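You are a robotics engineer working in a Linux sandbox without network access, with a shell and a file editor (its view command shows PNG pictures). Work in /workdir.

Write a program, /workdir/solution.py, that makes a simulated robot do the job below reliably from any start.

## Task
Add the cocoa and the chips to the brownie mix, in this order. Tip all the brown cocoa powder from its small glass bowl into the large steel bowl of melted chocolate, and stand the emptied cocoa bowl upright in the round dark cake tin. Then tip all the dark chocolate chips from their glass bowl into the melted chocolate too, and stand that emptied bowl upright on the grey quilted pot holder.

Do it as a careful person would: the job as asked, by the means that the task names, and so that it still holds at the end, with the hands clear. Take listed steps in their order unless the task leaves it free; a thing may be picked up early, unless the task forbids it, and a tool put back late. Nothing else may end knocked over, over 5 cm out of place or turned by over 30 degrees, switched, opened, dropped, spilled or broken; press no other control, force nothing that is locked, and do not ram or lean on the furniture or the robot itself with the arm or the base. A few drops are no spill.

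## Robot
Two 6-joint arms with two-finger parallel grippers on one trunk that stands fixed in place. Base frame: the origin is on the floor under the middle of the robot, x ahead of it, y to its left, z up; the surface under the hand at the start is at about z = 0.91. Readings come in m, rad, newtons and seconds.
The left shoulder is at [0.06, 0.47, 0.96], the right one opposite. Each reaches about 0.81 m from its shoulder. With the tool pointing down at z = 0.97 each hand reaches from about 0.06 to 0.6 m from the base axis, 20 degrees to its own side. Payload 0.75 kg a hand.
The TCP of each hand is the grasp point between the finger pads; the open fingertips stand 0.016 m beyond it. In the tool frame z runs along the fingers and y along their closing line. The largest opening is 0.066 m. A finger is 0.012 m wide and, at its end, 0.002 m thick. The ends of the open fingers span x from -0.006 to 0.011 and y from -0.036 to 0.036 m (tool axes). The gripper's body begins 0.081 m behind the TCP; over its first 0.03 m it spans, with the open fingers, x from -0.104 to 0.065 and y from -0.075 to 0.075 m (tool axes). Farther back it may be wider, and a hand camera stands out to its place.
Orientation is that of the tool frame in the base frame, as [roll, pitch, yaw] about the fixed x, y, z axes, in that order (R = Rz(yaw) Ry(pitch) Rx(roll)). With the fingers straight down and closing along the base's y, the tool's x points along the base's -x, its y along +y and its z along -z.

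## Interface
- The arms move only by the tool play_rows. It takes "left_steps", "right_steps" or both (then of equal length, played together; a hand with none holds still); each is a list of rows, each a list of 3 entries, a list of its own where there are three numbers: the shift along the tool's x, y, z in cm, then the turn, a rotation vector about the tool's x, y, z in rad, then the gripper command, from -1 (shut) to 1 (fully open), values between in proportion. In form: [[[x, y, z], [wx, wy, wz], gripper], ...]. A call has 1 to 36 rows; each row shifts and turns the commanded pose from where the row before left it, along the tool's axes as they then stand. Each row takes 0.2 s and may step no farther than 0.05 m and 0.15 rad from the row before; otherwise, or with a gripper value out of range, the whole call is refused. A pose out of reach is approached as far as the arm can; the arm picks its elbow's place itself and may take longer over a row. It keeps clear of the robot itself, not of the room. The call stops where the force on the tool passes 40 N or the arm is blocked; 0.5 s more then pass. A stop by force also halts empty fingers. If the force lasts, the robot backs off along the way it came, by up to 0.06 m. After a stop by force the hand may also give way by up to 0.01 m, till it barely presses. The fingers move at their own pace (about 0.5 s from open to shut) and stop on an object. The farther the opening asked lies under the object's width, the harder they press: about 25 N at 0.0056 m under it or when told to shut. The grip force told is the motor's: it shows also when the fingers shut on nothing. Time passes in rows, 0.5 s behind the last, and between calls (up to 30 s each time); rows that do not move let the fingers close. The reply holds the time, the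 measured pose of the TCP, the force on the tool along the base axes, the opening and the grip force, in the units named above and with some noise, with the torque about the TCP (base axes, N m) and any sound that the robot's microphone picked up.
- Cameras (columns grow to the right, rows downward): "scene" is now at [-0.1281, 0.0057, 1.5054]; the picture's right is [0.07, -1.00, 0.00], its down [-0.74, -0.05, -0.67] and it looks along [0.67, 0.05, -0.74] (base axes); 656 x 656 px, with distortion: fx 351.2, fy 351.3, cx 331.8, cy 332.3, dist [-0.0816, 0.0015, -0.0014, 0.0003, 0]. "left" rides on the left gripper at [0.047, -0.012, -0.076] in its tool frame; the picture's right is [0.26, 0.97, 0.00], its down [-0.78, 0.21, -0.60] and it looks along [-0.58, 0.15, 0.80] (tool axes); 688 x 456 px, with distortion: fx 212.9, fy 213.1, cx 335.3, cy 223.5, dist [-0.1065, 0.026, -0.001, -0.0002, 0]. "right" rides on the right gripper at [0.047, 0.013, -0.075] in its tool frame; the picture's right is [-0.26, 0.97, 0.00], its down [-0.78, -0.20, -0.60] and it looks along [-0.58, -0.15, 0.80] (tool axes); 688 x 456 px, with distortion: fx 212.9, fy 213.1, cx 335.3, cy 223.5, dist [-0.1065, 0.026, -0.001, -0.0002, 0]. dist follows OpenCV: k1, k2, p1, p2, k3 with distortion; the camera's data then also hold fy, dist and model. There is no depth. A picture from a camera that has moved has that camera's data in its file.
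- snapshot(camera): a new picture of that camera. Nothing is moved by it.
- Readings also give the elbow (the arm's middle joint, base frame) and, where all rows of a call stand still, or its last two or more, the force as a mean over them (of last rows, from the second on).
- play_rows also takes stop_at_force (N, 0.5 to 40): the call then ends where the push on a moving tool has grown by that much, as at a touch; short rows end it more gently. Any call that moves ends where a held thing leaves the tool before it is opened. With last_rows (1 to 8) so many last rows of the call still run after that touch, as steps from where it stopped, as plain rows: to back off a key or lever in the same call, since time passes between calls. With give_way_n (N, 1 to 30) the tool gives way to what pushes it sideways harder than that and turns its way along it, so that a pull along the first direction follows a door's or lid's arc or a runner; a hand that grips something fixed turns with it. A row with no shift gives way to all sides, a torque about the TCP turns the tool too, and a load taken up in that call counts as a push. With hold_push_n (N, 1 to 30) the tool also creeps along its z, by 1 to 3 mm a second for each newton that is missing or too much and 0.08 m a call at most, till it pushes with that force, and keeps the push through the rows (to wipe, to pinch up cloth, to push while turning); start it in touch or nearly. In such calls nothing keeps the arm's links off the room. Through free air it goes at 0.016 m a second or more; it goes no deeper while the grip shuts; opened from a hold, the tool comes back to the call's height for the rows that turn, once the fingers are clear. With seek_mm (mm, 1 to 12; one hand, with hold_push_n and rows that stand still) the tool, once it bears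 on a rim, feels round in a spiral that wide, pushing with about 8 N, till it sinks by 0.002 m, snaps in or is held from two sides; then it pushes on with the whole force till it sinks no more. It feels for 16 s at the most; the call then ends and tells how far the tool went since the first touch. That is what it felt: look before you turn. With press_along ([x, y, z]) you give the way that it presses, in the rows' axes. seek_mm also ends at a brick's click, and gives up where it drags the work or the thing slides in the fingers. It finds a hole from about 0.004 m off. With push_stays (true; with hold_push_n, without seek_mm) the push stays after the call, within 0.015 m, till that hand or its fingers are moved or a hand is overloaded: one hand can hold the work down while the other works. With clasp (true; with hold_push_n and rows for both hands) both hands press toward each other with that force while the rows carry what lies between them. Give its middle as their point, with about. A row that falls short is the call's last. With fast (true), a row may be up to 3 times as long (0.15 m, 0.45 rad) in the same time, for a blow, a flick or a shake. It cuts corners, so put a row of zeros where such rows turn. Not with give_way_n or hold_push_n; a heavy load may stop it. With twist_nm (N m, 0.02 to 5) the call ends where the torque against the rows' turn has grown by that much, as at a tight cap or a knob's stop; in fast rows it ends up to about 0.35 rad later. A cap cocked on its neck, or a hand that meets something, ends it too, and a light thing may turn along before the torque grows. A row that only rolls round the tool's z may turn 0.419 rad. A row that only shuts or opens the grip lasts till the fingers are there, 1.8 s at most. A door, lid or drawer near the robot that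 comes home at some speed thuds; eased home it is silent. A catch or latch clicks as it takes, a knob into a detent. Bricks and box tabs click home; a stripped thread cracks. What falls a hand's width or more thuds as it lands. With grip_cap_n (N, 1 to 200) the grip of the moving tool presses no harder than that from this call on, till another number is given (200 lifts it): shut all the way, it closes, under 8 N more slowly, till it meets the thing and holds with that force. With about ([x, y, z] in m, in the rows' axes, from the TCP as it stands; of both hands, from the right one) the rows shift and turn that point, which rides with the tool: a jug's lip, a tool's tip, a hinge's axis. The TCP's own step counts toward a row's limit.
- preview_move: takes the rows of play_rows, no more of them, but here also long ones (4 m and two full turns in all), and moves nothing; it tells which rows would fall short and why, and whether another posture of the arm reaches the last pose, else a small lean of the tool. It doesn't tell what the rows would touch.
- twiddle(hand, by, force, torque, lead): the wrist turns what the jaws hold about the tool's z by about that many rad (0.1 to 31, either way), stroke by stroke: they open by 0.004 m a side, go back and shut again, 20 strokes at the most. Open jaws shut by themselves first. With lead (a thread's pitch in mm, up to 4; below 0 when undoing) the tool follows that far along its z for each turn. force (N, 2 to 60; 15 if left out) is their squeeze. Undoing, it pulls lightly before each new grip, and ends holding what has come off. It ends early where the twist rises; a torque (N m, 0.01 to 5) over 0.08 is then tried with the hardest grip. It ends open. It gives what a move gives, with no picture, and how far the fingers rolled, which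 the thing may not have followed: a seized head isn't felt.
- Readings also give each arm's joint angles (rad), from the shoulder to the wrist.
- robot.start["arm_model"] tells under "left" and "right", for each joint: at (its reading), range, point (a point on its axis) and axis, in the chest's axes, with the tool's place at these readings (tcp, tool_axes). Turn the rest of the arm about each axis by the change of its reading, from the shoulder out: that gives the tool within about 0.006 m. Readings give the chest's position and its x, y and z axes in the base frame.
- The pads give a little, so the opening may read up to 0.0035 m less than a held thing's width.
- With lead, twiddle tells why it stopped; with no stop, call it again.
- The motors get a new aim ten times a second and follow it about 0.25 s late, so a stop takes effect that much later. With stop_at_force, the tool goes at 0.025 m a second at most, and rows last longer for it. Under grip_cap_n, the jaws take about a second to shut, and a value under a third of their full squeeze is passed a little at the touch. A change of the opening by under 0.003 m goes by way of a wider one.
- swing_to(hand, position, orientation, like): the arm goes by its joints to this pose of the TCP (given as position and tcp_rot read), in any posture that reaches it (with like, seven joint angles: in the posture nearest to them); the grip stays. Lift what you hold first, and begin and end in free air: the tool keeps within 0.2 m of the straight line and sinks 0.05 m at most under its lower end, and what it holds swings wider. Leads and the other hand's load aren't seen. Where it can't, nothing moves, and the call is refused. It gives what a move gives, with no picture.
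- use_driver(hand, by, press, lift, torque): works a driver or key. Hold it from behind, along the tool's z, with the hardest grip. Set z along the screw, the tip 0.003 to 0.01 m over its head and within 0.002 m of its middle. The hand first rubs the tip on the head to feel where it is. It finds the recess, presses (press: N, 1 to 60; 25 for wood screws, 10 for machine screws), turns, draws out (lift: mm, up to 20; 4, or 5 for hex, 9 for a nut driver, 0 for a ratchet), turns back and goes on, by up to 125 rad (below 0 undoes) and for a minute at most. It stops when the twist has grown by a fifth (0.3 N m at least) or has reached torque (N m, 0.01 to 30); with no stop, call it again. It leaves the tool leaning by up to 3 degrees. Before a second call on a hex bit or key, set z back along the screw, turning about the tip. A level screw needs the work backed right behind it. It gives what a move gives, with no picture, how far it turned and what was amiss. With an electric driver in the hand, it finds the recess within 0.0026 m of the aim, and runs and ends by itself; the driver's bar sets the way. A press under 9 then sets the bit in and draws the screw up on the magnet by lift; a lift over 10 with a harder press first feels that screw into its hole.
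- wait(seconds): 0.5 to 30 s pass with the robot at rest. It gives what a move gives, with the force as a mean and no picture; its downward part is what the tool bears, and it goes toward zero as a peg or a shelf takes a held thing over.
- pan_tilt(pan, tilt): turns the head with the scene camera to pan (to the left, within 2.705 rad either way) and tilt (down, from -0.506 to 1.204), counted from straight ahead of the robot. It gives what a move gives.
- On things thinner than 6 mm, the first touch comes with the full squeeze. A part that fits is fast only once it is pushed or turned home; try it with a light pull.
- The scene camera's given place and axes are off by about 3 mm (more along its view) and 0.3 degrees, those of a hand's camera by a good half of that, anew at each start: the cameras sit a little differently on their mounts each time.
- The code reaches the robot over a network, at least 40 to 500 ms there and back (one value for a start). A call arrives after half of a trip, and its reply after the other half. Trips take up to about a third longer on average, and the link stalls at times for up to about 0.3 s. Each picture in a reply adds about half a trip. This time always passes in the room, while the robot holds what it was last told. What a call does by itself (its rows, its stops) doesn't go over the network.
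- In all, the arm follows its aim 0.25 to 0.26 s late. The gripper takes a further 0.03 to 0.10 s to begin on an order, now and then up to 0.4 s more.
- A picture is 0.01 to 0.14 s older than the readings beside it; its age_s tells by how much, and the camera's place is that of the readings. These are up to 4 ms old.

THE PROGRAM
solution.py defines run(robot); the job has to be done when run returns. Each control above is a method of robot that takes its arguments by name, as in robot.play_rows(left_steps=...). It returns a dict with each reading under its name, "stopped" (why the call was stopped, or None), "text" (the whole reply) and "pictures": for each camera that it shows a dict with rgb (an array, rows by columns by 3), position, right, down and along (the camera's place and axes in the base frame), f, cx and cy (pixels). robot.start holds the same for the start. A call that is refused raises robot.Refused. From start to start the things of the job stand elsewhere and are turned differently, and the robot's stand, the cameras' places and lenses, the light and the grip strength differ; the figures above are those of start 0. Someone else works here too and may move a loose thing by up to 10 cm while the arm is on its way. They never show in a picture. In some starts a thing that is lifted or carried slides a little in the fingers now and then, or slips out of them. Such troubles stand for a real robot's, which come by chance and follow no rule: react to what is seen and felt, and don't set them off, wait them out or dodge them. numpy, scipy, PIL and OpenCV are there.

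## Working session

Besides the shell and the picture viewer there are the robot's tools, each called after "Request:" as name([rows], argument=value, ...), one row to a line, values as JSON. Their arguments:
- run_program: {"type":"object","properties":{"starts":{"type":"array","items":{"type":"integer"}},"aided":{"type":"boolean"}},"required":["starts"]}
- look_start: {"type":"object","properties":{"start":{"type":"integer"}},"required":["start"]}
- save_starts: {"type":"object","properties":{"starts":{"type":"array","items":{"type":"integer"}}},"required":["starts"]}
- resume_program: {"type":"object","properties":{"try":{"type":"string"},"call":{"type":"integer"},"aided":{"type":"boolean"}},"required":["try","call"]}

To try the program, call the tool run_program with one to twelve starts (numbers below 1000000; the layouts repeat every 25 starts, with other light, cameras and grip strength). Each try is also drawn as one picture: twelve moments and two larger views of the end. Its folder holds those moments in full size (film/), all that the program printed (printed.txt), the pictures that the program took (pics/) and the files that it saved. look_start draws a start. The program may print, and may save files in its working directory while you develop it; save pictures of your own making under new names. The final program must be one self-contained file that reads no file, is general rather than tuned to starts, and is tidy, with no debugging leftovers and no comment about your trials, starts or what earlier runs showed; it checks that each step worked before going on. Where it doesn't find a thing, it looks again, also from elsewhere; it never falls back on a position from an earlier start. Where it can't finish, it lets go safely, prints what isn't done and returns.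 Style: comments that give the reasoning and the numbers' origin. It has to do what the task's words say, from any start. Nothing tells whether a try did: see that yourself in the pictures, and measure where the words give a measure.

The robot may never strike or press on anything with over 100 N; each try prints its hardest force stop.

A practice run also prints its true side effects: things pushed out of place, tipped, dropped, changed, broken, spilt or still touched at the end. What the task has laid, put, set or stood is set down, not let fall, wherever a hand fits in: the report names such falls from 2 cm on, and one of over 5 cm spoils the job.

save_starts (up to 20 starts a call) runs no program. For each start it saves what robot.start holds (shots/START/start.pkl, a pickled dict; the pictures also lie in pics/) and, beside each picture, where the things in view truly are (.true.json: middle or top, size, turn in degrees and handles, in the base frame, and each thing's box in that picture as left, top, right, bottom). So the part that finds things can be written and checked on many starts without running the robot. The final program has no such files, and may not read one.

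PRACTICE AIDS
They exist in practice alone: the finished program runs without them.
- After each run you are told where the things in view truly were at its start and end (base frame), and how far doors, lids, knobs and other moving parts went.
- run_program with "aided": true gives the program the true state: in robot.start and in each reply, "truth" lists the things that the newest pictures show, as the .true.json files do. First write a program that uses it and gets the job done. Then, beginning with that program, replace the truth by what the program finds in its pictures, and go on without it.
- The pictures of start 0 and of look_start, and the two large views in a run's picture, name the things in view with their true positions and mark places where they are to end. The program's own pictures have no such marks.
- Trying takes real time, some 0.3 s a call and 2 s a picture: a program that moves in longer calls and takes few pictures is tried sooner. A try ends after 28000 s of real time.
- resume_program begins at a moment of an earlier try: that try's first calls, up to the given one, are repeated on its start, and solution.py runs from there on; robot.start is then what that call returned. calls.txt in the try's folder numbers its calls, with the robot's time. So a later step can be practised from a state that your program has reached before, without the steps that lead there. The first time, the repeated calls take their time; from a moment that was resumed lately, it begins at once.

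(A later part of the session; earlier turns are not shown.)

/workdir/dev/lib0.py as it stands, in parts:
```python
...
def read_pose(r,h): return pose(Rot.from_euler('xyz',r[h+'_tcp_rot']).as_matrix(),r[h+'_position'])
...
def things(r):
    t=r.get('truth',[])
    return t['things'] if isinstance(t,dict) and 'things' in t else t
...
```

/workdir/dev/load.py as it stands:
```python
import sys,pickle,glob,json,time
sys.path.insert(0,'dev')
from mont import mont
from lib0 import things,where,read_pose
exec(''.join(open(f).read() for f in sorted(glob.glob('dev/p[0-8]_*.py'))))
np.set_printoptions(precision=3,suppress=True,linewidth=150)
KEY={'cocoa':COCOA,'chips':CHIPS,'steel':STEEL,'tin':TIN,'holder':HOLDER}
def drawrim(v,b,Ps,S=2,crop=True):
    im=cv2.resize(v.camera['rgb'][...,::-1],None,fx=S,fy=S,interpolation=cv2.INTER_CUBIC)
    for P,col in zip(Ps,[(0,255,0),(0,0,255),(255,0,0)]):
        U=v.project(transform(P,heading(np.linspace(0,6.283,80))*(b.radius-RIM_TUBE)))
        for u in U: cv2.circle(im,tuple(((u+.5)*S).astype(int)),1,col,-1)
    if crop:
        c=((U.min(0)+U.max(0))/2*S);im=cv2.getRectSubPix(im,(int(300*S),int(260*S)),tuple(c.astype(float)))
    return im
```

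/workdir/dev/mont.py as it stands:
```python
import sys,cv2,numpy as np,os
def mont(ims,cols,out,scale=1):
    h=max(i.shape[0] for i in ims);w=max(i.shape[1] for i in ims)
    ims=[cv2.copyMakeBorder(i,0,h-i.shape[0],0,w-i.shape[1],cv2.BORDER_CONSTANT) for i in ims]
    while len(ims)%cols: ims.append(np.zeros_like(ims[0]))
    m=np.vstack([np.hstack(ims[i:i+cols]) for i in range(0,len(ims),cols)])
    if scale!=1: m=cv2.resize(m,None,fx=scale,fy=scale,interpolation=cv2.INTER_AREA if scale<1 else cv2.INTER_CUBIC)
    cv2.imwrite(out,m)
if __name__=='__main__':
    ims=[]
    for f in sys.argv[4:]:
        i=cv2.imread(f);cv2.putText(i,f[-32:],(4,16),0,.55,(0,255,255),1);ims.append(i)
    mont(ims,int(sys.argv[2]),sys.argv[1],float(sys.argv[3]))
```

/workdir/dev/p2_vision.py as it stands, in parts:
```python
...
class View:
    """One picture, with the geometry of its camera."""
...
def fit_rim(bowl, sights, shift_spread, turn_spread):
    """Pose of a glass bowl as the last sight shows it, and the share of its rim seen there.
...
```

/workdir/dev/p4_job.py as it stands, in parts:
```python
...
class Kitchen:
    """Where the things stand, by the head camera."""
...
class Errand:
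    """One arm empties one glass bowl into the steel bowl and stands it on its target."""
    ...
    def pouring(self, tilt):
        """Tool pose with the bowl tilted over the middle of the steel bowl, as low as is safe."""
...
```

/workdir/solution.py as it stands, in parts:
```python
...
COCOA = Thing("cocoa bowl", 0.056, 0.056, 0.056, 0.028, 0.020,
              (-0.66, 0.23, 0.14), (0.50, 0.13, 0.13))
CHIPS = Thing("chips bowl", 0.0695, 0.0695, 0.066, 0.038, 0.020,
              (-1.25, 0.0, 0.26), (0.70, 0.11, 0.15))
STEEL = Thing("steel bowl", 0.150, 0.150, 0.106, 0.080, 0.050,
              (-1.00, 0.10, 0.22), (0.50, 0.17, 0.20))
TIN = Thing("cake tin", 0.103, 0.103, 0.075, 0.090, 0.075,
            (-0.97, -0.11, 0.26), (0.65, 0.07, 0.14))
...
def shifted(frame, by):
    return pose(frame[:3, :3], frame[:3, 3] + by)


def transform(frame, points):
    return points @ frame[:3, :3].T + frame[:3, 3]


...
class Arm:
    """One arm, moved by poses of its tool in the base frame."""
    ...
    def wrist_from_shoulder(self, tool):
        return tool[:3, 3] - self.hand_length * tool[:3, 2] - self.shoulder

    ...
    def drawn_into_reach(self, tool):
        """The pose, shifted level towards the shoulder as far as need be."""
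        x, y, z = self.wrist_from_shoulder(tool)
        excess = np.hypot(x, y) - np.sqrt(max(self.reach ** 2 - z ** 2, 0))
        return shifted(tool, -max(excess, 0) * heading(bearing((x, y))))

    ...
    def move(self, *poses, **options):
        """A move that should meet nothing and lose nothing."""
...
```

View /workdir/view/a.png

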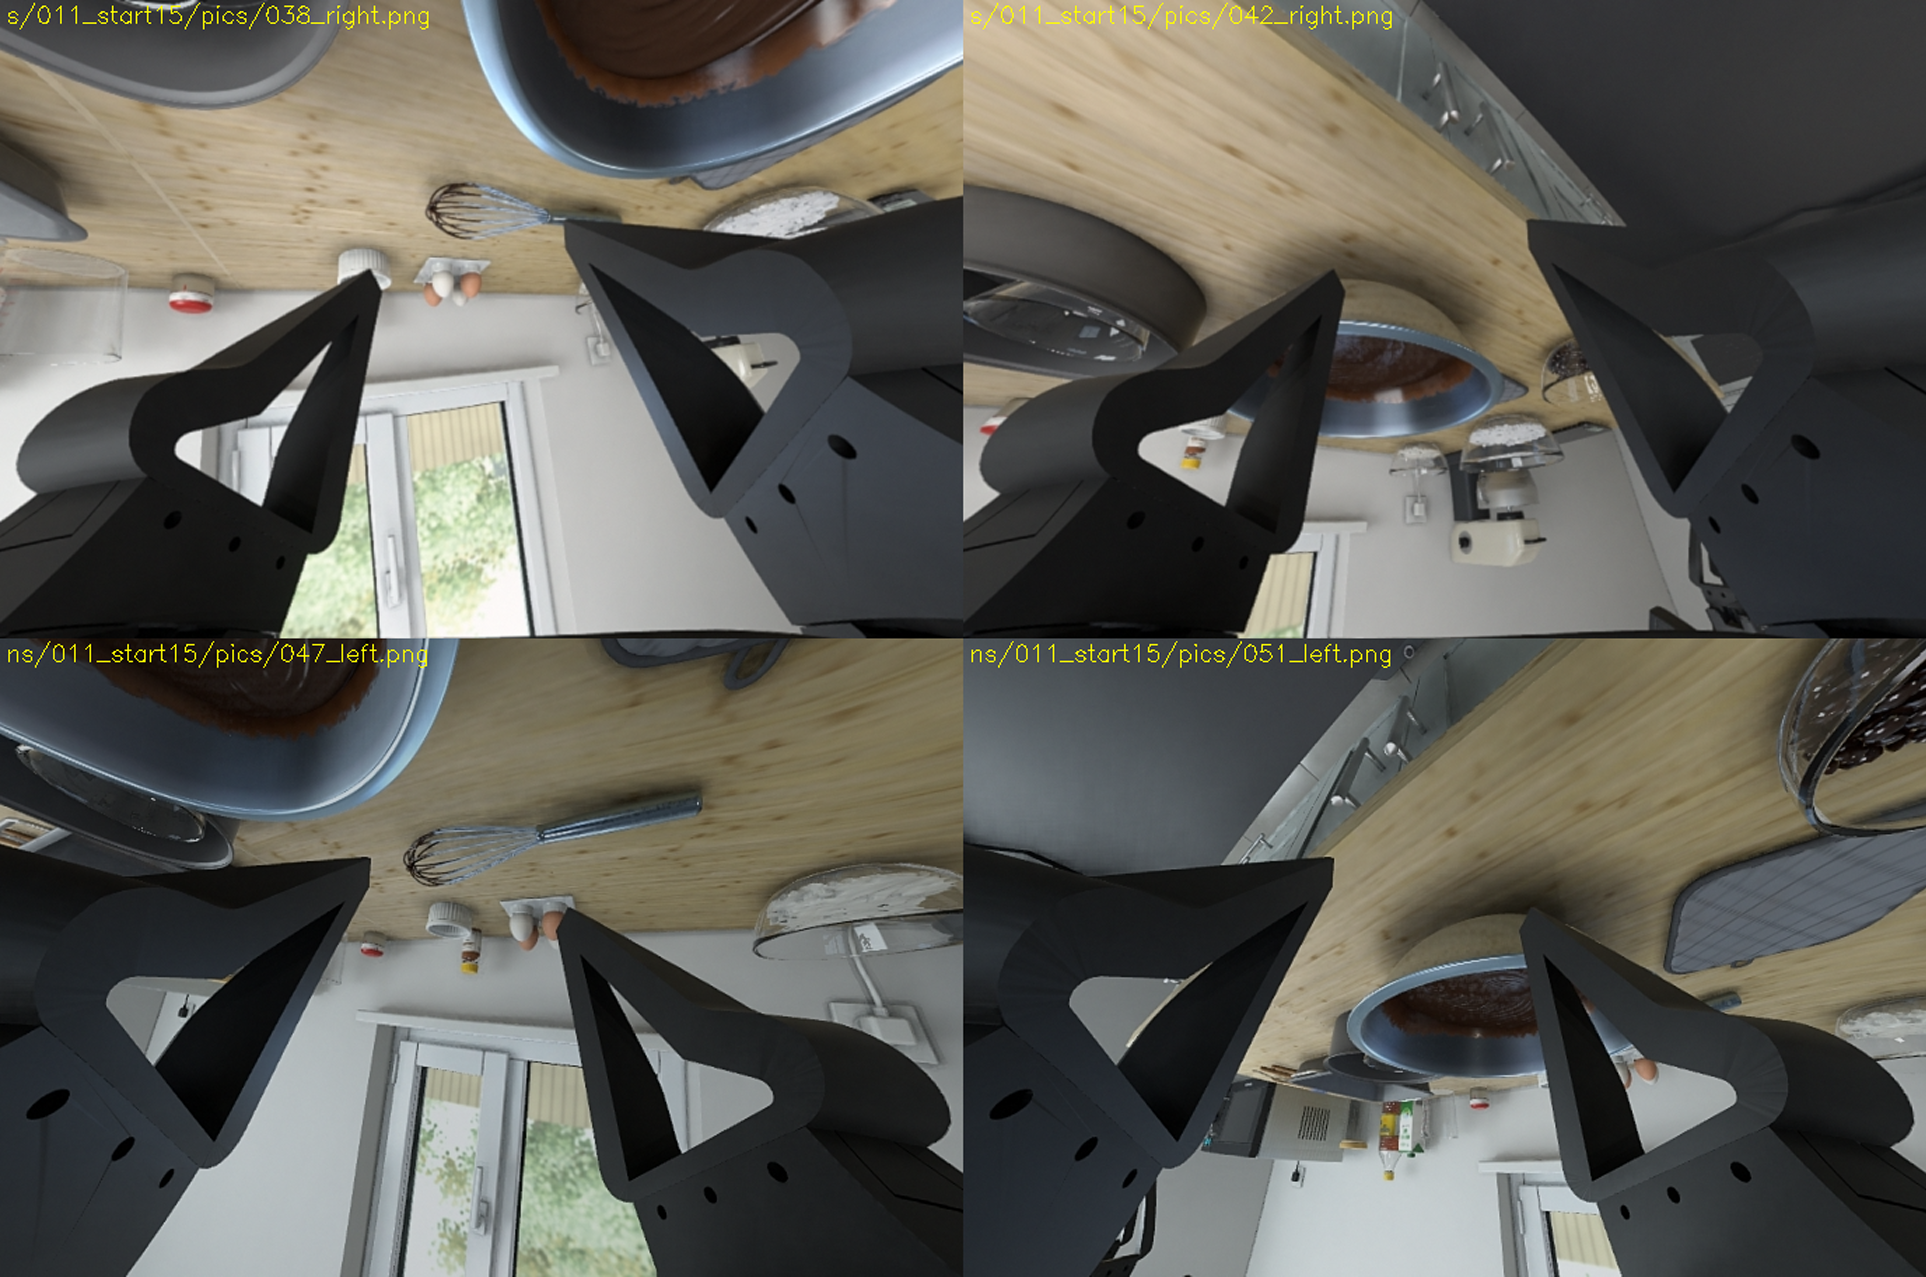

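```bash
cd /workdir; cat > dev/r_pour.py <<'E'
def run(robot):
    class P:
        start={**MODEL,**{k:v for k,v in robot.wait(seconds=.5).items() if k!='pictures'}}
        play_rows=staticmethod(robot.play_rows);snapshot=staticmethod(robot.snapshot)
    a=Arm(P,'right');a.opening=0
    k=Kitchen(P);k.places[STEEL]=np.array([.438,-.002,.91])
    e=Errand(k,a,COCOA,TIN,.004)
    a.aim=a.drawn_into_reach(e.pouring(55))
    a.move(*[a.drawn_into_reach(shifted(e.pouring(t),.12*Z)) for t in np.arange(55,148,4)])
    robot.snapshot(camera='scene')
E
cat dev/p[1-4]_*.py > solution.py; echo "MODEL=$(cat dev/model.txt)" >> solution.py; cat dev/r_pour.py >> solution.py
cat > dev/t12.py <<'E'
exec(open('dev/load.py').read())
class R: start=pickle.load(open('shots/0/start.pkl','rb'))
k=Kitchen(R);k.places[STEEL]=np.array([.44,0,.91]);k.places[TIN]=np.array([.53,-.26,.91])
for h,b in(('right',COCOA),('left',CHIPS)):
    e=Errand(k,Arm(R,h),b,TIN,0)
    for t in(20,38,55,70,80,90,100,110,120,130,148):
        T=e.pouring(t);B=T@np.linalg.inv(e.hold);P=transform(B,e.hull[::4]);lip=P[P[:,2].argmin()]
        print(h,t,lip,T[:3,3],'%.3f'%np.linalg.norm(e.arm.wrist_from_shoulder(T)))
E
python dev/t12.py
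```

```text
right 20 [0.435 0.016 1.108] [0.35  0.023 1.122] 0.614
right 38 [0.434 0.015 1.091] [0.356 0.024 1.125] 0.592
right 55 [0.433 0.013 1.079] [0.364 0.02  1.13 ] 0.566
right 70 [0.435 0.014 1.068] [0.376 0.023 1.141] 0.549
right 80 [0.44  0.017 1.066] [0.388 0.019 1.151] 0.537
right 90 [0.43  0.013 1.066] [0.401 0.01  1.162] 0.530
right 100 [0.434 0.014 1.066] [ 0.415 -0.002  1.168] 0.520
right 110 [0.44  0.015 1.066] [ 0.427 -0.017  1.168] 0.508
right 120 [0.434 0.014 1.081] [ 0.436 -0.033  1.178] 0.502
right 130 [0.444 0.016 1.1  ] [ 0.443 -0.049  1.187] 0.498
right 148 [0.441 0.015 1.162] [ 0.45  -0.072  1.225] 0.503
left 20 [ 0.436 -0.017  1.115] [ 0.331 -0.024  1.134] 0.613
left 38 [ 0.435 -0.015  1.095] [ 0.337 -0.026  1.138] 0.591
left 55 [ 0.433 -0.014  1.08 ] [ 0.348 -0.02   1.145] 0.564
left 70 [ 0.435 -0.014  1.069] [ 0.363 -0.023  1.16 ] 0.550
left 80 [ 0.442 -0.017  1.066] [ 0.376 -0.018  1.172] 0.540
left 90 [ 0.429 -0.012  1.066] [ 0.393 -0.007  1.185] 0.534
left 100 [ 0.434 -0.014  1.066] [0.41  0.008 1.193] 0.524
left 110 [ 0.441 -0.016  1.066] [0.425 0.027 1.192] 0.511
left 120 [ 0.433 -0.014  1.066] [0.436 0.047 1.185] 0.499
left 130 [ 0.446 -0.016  1.079] [0.445 0.066 1.187] 0.491
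left 148 [ 0.442 -0.016  1.148] [0.454 0.094 1.225] 0.495
```

Request:
resume_program(try="007_start15", call=13)

```text
start 15: the program ran to its end; ended at 26 s after 3 calls; force stops 0; side effects: cocoa bowl tipped; cocoa bowl is still touched; picture: runs/012_start15/film.png
truly, at the start (base frame, m): small glass bowl of cocoa middle [0.315, -0.292, 0.938], turned 102.0 degrees; large steel mixing bowl middle [0.44, 0.0, 0.963], turned -90.0 degrees; cake tin top [0.53, -0.26, 0.914], turned -90.0 degrees; glass bowl of chocolate chips middle [0.323, 0.297, 0.943], turned -145.0 degrees; pot holder middle [0.552, 0.27, 0.916], turned -99.0 degrees; cake tin middle [0.53, -0.26, 0.947], turned -90.0 degrees; large glass bowl of sugar middle [0.655, 0.52, 0.963], turned -90.0 degrees; kitchen scale tare button middle [0.544, 0.745, 0.929], slid to -0.0 (shut 0.0, open 0.002); top left bench unit drawer middle [0.467, 0.615, 0.779], slid to 0.0 (shut 0.0, open 0.475); top right bench unit drawer middle [0.467, -0.615, 0.779], slid to 0.0 (shut 0.0, open 0.475)
truly, at the end (base frame, m): small glass bowl of cocoa middle [0.43, -0.009, 1.314], turned 29.0 degrees; large steel mixing bowl middle [0.44, 0.0, 0.963], turned -90.0 degrees; cake tin top [0.53, -0.26, 0.914], turned -90.0 degrees; glass bowl of chocolate chips middle [0.323, 0.297, 0.943], turned -145.0 degrees; pot holder middle [0.552, 0.27, 0.916], turned -99.0 degrees; large glass bowl of sugar middle [0.655, 0.52, 0.963], turned -90.0 degrees; kitchen scale tare button middle [0.544, 0.745, 0.929], slid to -0.0 (shut 0.0, open 0.002); top left bench unit drawer middle [0.467, 0.615, 0.779], slid to 0.0 (shut 0.0, open 0.475)
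truly, parts that move: kitchen scale tare button slides from 0 (shut) to 2 (open) mm: -0 at the start, -0 to -0 on the way, -0 at the end; top left bench unit drawer slides from 0 (shut) to 475 (open) mm: 0 at the start, 0 to 0 on the way, 0 at the end; top right bench unit drawer slides from 0 (shut) to 475 (open) mm: 0 at the start, 0 to 0 on the way, 0 at the end
```

```bash
cd /workdir; cat > solution.py <<'E'
def run(robot):
    for pan,tilt in((0,1.2),(1,.8),(-1,.8)):
        robot.pan_tilt(pan=pan,tilt=tilt);robot.snapshot(camera='scene')
E
ls runs/010_start15/film runs/012_start15/pics; python - <<'E'
import cv2,sys,glob
sys.path.insert(0,'/workdir/dev')
from mont import mont
a=cv2.imread('/workdir/runs/007_start15/film/03_24s.png')[60:230,220:480]
F=sorted(glob.glob('/workdir/runs/012_start15/film/*'))
ims=[a]+[cv2.imread(f)[60:230,220:480] for f in F]+[cv2.imread(f)[60:230,220:480] for f in sorted(glob.glob('/workdir/runs/010_start15/film/*'))[-2:]]
mont(ims,4,'/workdir/view/a.png',1.8)
E
```

```text
runs/010_start15/film:
00_18s.png
01_18s.png
02_18s.png
03_24s.png
04_24s.png
05_24s.png
06_24s.png
07_24s.png
08_24s.png
09_26s.png
10_26s.png
11_26s.png

runs/012_start15/pics:
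017_right.json
017_right.png
021_scene.json
021_scene.png
```

View /workdir/view/a.png

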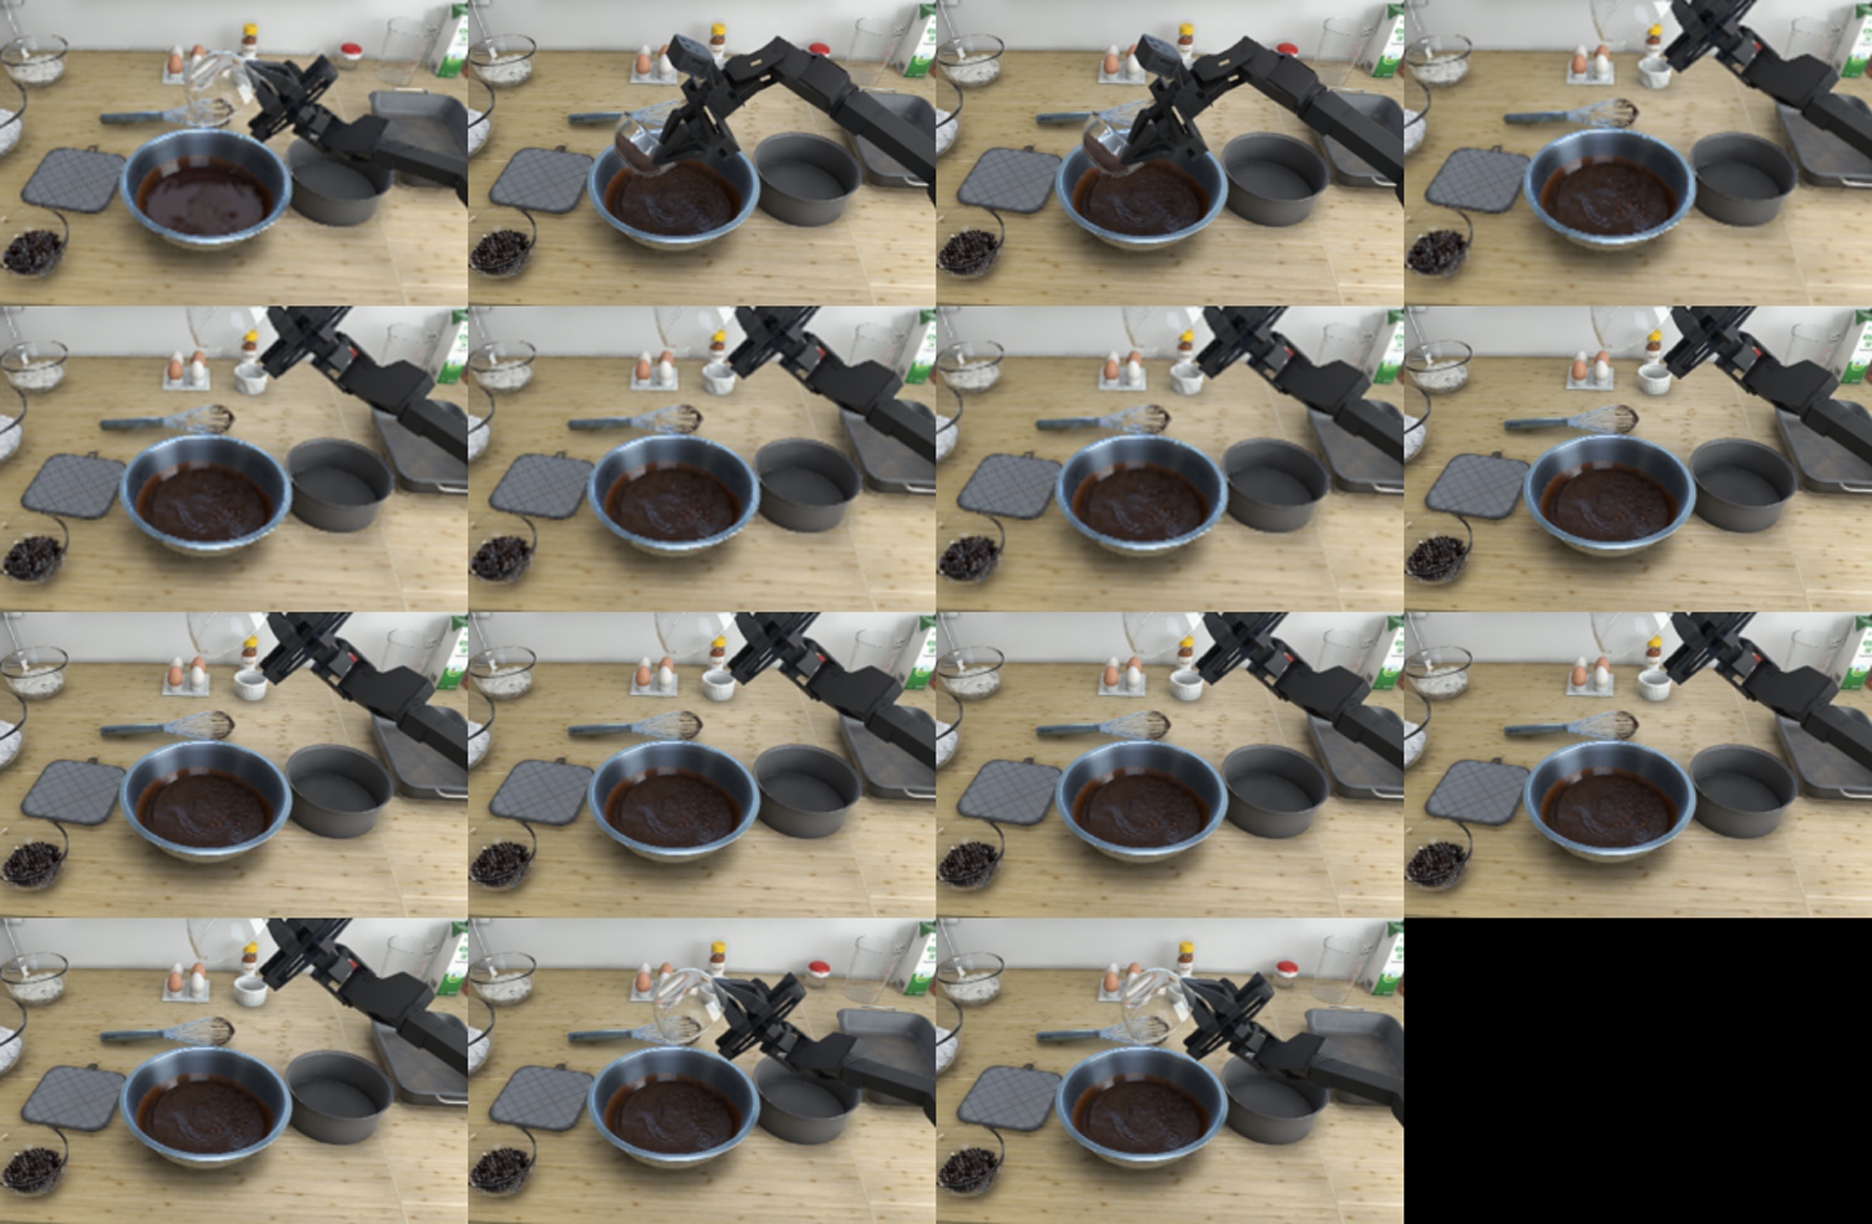

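Request:
resume_program(try="007_start15", call=53)

```text
start 15: the program ran to its end; ended at 103 s after 6 calls; force stops 0; side effects: spilled 3 ml or g; picture: runs/013_start15/film.png
truly, at the start (base frame, m): small glass bowl of cocoa middle [0.315, -0.292, 0.938], turned 102.0 degrees; large steel mixing bowl middle [0.44, 0.0, 0.963], turned -90.0 degrees; cake tin top [0.53, -0.26, 0.914], turned -90.0 degrees; glass bowl of chocolate chips middle [0.323, 0.297, 0.943], turned -145.0 degrees; pot holder middle [0.552, 0.27, 0.916], turned -99.0 degrees; cake tin middle [0.53, -0.26, 0.947], turned -90.0 degrees; large glass bowl of sugar middle [0.655, 0.52, 0.963], turned -90.0 degrees; kitchen scale tare button middle [0.544, 0.745, 0.929], slid to -0.0 (shut 0.0, open 0.002); top left bench unit drawer middle [0.467, 0.615, 0.779], slid to 0.0 (shut 0.0, open 0.475); top right bench unit drawer middle [0.467, -0.615, 0.779], slid to 0.0 (shut 0.0, open 0.475)
truly, at the end (base frame, m): small glass bowl of cocoa middle [0.546, -0.256, 0.942], turned 90.0 degrees; large steel mixing bowl middle [0.44, 0.0, 0.963], turned -90.0 degrees; cake tin top [0.53, -0.26, 0.914], turned -90.0 degrees; glass bowl of chocolate chips middle [0.54, 0.279, 0.953], turned -131.0 degrees; pot holder middle [0.552, 0.27, 0.916], turned -99.0 degrees; cake tin middle [0.53, -0.26, 0.947], turned -90.0 degrees; large glass bowl of sugar middle [0.655, 0.52, 0.963], turned -90.0 degrees; top right bench unit drawer middle [0.467, -0.615, 0.779], slid to 0.0 (shut 0.0, open 0.475); top left bench unit drawer middle [0.467, 0.615, 0.779], slid to 0.0 (shut 0.0, open 0.475)
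truly, parts that move: kitchen scale tare button slides from 0 (shut) to 2 (open) mm: -0 at the start, -0 to -0 on the way, -0 at the end; top left bench unit drawer slides from 0 (shut) to 475 (open) mm: 0 at the start, 0 to 0 on the way, 0 at the end; top right bench unit drawer slides from 0 (shut) to 475 (open) mm: 0 at the start, 0 to 0 on the way, 0 at the end
```

```bash
cd /workdir; cat > dev/mk_rows.py <<'E'
import pickle,sys
log=pickle.load(open('/workdir/runs/007_start15/log.pkl','rb'))
rows=log[14][1]['right_steps'][:int(sys.argv[1])]
open('/workdir/solution.py','w').write(f"def run(robot):\n    robot.play_rows(right_steps={rows!r})\n    robot.snapshot(camera='right');robot.snapshot(camera='scene')\n")
E
python dev/mk_rows.py 13; python dev/mont.py view/a.png 3 1 $(ls runs/013_start15/pics/*scene.png | tail -3)
```

```text
(no output)
```

Request:
resume_program(try="007_start15", call=13)

```text
start 15: the program ran to its end; ended at 22 s after 3 calls; force stops 0; side effects: cocoa bowl tipped; cocoa bowl is still touched; picture: runs/014_start15/film.png
truly, at the start (base frame, m): small glass bowl of cocoa middle [0.315, -0.292, 0.938], turned 102.0 degrees; large steel mixing bowl middle [0.44, 0.0, 0.963], turned -90.0 degrees; cake tin top [0.53, -0.26, 0.914], turned -90.0 degrees; glass bowl of chocolate chips middle [0.323, 0.297, 0.943], turned -145.0 degrees; pot holder middle [0.552, 0.27, 0.916], turned -99.0 degrees; cake tin middle [0.53, -0.26, 0.947], turned -90.0 degrees; large glass bowl of sugar middle [0.655, 0.52, 0.963], turned -90.0 degrees; kitchen scale tare button middle [0.544, 0.745, 0.929], slid to -0.0 (shut 0.0, open 0.002); top left bench unit drawer middle [0.467, 0.615, 0.779], slid to 0.0 (shut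 0.0, open 0.475); top right bench unit drawer middle [0.467, -0.615, 0.779], slid to 0.0 (shut 0.0, open 0.475)
truly, at the end (base frame, m): small glass bowl of cocoa middle [0.427, 0.036, 1.09], turned 18.0 degrees; large steel mixing bowl middle [0.44, 0.0, 0.963], turned -90.0 degrees; cake tin top [0.53, -0.26, 0.914], turned -90.0 degrees; glass bowl of chocolate chips middle [0.323, 0.297, 0.943], turned -145.0 degrees; pot holder middle [0.552, 0.27, 0.916], turned -99.0 degrees; cake tin middle [0.53, -0.26, 0.947], turned -90.0 degrees; steel balloon whisk middle [0.752, 0.095, 0.935], turned -89.0 degrees; large glass bowl of sugar middle [0.655, 0.52, 0.963], turned -90.0 degrees; kitchen scale tare button middle [0.544, 0.745, 0.929], slid to -0.0 (shut 0.0, open 0.002); top left bench unit drawer middle [0.467, 0.615, 0.779], slid to 0.0 (shut 0.0, open 0.475)
truly, parts that move: kitchen scale tare button slides from 0 (shut) to 2 (open) mm: -0 at the start, -0 to -0 on the way, -0 at the end; top left bench unit drawer slides from 0 (shut) to 475 (open) mm: 0 at the start, 0 to 0 on the way, 0 at the end; top right bench unit drawer slides from 0 (shut) to 475 (open) mm: 0 at the start, 0 to 0 on the way, 0 at the end
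```

```bash
cd /workdir; python dev/mont.py view/a.png 3 0.95 $(ls runs/013_start15/pics/*scene.png | tail -3) $(ls runs/014_start15/pics/*.png | tail -2)
```

```text
(no output)
```

View /workdir/view/a.png

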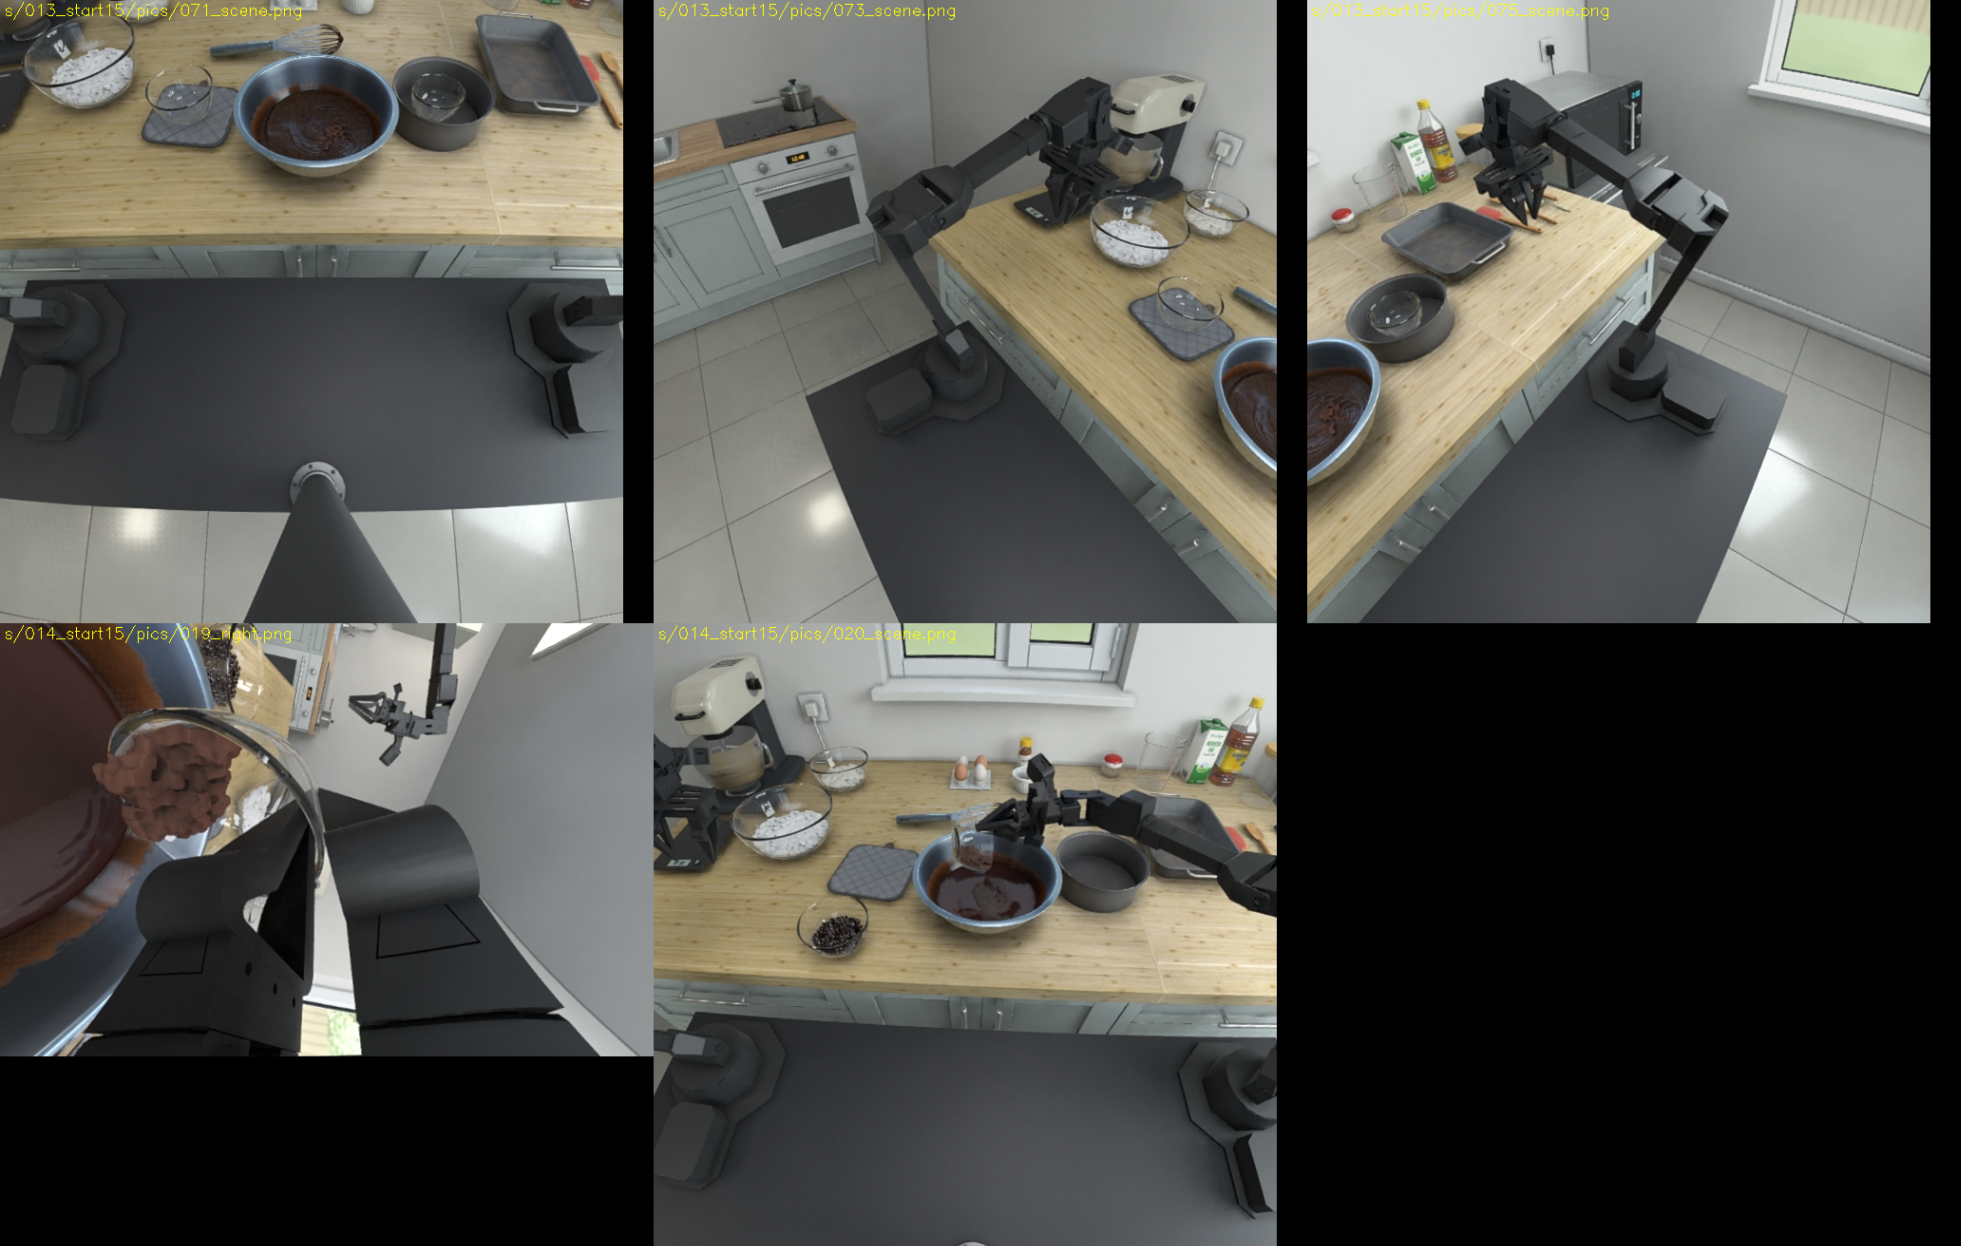

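```bash
cd /workdir; python dev/mk_rows.py 25
```

```text
(no output)
```

Request:
resume_program(try="007_start15", call=13)

```text
start 15: the program ran to its end; ended at 25 s after 3 calls; force stops 0; side effects: cocoa bowl tipped; cocoa bowl is still touched; picture: runs/015_start15/film.png
truly, at the start (base frame, m): small glass bowl of cocoa middle [0.315, -0.292, 0.938], turned 102.0 degrees; large steel mixing bowl middle [0.44, 0.0, 0.963], turned -90.0 degrees; cake tin top [0.53, -0.26, 0.914], turned -90.0 degrees; glass bowl of chocolate chips middle [0.323, 0.297, 0.943], turned -145.0 degrees; pot holder middle [0.552, 0.27, 0.916], turned -99.0 degrees; cake tin middle [0.53, -0.26, 0.947], turned -90.0 degrees; large glass bowl of sugar middle [0.655, 0.52, 0.963], turned -90.0 degrees; kitchen scale tare button middle [0.544, 0.745, 0.929], slid to -0.0 (shut 0.0, open 0.002); top left bench unit drawer middle [0.467, 0.615, 0.779], slid to 0.0 (shut 0.0, open 0.475); top right bench unit drawer middle [0.467, -0.615, 0.779], slid to 0.0 (shut 0.0, open 0.475)
truly, at the end (base frame, m): small glass bowl of cocoa middle [0.43, -0.007, 1.197], turned 30.0 degrees; large steel mixing bowl middle [0.44, 0.0, 0.963], turned -90.0 degrees; cake tin top [0.53, -0.26, 0.914], turned -90.0 degrees; glass bowl of chocolate chips middle [0.323, 0.297, 0.943], turned -145.0 degrees; pot holder middle [0.552, 0.27, 0.916], turned -99.0 degrees; cake tin middle [0.53, -0.26, 0.947], turned -90.0 degrees; large glass bowl of sugar middle [0.655, 0.52, 0.963], turned -90.0 degrees; kitchen scale tare button middle [0.544, 0.745, 0.929], slid to -0.0 (shut 0.0, open 0.002); top left bench unit drawer middle [0.467, 0.615, 0.779], slid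 to 0.0 (shut 0.0, open 0.475); steel balloon whisk middle [0.752, 0.095, 0.935], turned -89.0 degrees
truly, parts that move: kitchen scale tare button slides from 0 (shut) to 2 (open) mm: -0 at the start, -0 to -0 on the way, -0 at the end; top left bench unit drawer slides from 0 (shut) to 475 (open) mm: 0 at the start, 0 to 0 on the way, 0 at the end; top right bench unit drawer slides from 0 (shut) to 475 (open) mm: 0 at the start, 0 to 0 on the way, 0 at the end
```

```bash
cd /workdir; python - <<'E'
import cv2,sys,glob,pickle,re
sys.path.insert(0,'/workdir/dev')
from mont import mont
ims=[]
for d in sorted(glob.glob('runs/007*'))+['runs/015_start15']:
    if '007' in d:
        t=float(open(d+'/calls.txt').read().split('\n')[13].split()[1])
    else: t=24
    F=sorted(glob.glob(d+'/film/*'));f=min(F,key=lambda f:abs(int(re.search(r'_(\d+)s',f).group(1))-t))
    if abs(int(re.search(r'_(\d+)s',f).group(1))-t)>2.6: continue
    im=cv2.resize(cv2.imread(f)[60:230,240:440],None,fx=2,fy=2,interpolation=cv2.INTER_CUBIC);cv2.putText(im,f'{d[5:]} {f[-7:-4]} {t}',(4,16),0,.55,(0,0,255),1);ims.append(im)
for d in sorted(glob.glob('runs/006*')):
    log=pickle.load(open(d+'/log.pkl','rb'))
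    ims.append(log[13][2]['pictures']['right']['rgb'][:340,:400,::-1].copy())
mont(ims,4,'/workdir/view/a.png',1)
E
```

```text
(no output)
```

View /workdir/view/a.png

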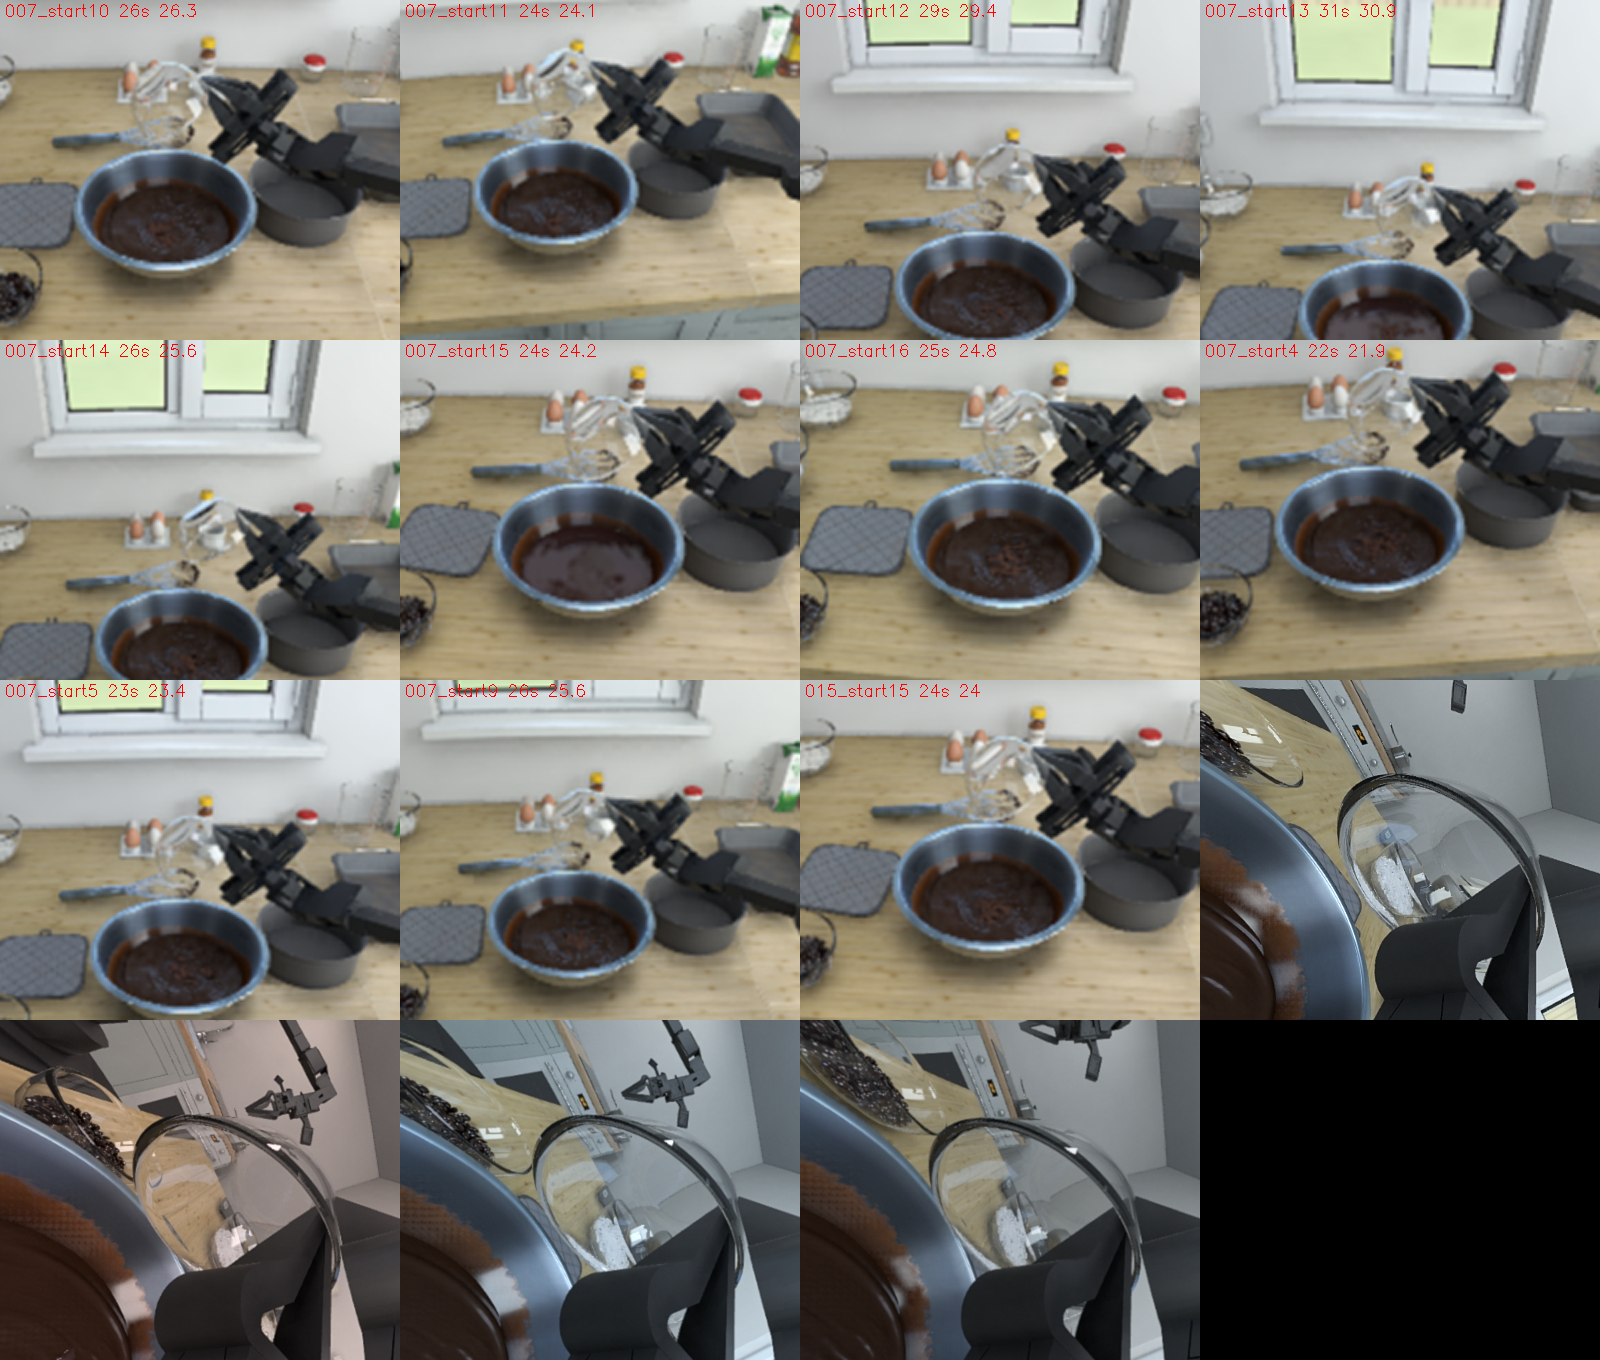

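```bash
cd /workdir; cat > dev/t13.py <<'E'
exec(open('dev/load.py').read())
for d in sorted(glob.glob(sys.argv[1]+'*')):
    log=pickle.load(open(d+'/log.pkl','rb'))
    class R: start=log[0][2]
    k=Kitchen(R);s=d[-7:]
    for i,(n,kw,r) in enumerate(log):
        if n=='play_rows':
            h='left' if 'left_steps' in kw else 'right';last=r;lkw=kw
        elif n=='snapshot' and kw['camera']!='scene' and .001<last[h+'_width']<.006:
            b=COCOA if h=='right' else CHIPS
            e=Errand(k,Arm(R,h),b,TIN,0);T=read_pose(last,h);B=T@np.linalg.inv(e.pinch)
            if B[2,2]<.9: continue
            if 'stop_at_force' in lkw:
                o=[o for o in things(r) if b.name[:5] in o['name']]
                if o: s+=f" [z {o[0]['centre'][2]} t{o[0]['tilt']}]"
                continue
            rim,sc=fit_rim(b,[(View(r['pictures'][h]),B,T)],(0.003, 0.001, 0.004), (0.05, 0.08, 0.03))
            mv=np.linalg.norm(transform(rim,-b.height*Z)-transform(B,-b.height*Z))
            s+=' | %s %.2f m%2.0f d%3.0f'%(h[0],sc,mv*1e3,-(np.linalg.inv(rim)@T)[2,3]*1e3)
    print(s)
E
python dev/t13.py runs/007
```

```text
start10 | r 0.41 m 9 d -1 | r 0.39 m 6 d  2 [z 0.944 t4] | l 0.44 m12 d 13 | l 0.40 m15 d  9 [z 0.958 t10]
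start11 | r 0.45 m 6 d  3 | r 0.40 m10 d -1 [z 0.943 t4] | l 0.37 m10 d  2 | l 0.32 m11 d  1 [z 0.955 t4]
start12 | r 0.45 m 2 d  7 | r 0.34 m 5 d  3 [z 0.944 t5] | l 0.37 m11 d  4 | l 0.38 m13 d  2 [z 0.954 t4]
start13 | r 0.46 m 4 d  6 | r 0.43 m 8 d  3 [z 0.942 t1] | l 0.39 m 7 d  5 | l 0.36 m14 d  7 [z 0.955 t3]
start14 | r 0.39 m 6 d  7 | r 0.42 m 8 d  3 [z 0.945 t9] | l 0.35 m10 d  2 | l 0.37 m13 d  6 [z 0.955 t4]
start15 | r 0.39 m 6 d  4 | r 0.38 m 9 d  0 [z 0.945 t7] | l 0.46 m10 d  4 | l 0.39 m 9 d  2 [z 0.955 t4]
start16 | r 0.38 m 6 d  3 | r 0.40 m 7 d  3 [z 0.944 t1] | l 0.35 m10 d  4 | l 0.38 m10 d -1 [z 0.965 t8]
_start4 | r 0.39 m 5 d  3 | r 0.41 m 5 d  4 [z 0.942 t1] | l 0.45 m 9 d  5 | l 0.39 m11 d  4 [z 0.954 t1]
_start5 | r 0.40 m 6 d  9 | r 0.43 m 6 d  7 [z 0.943 t3] | l 0.44 m 6 d  7 | l 0.44 m10 d  3 [z 0.954 t2]
_start7 | r 0.45 m 4 d  6 | r 0.46 m 7 d  2 [z 0.966 t1] | l 0.45 m 9 d  0 | l 0.44 m 7 d  3 [z 0.981 t3]
_start8 | r 0.41 m 2 d  7 | r 0.37 m 4 d  5 [z 0.943 t3] | l 0.46 m 5 d  7 | l 0.37 m 9 d  3 [z 0.953 t2]
_start9 | r 0.42 m 5 d  4 | r 0.37 m 6 d  1 [z 0.942 t1] | l 0.40 m 7 d  5 | l 0.35 m17 d  5 [z 0.958 t10]
```

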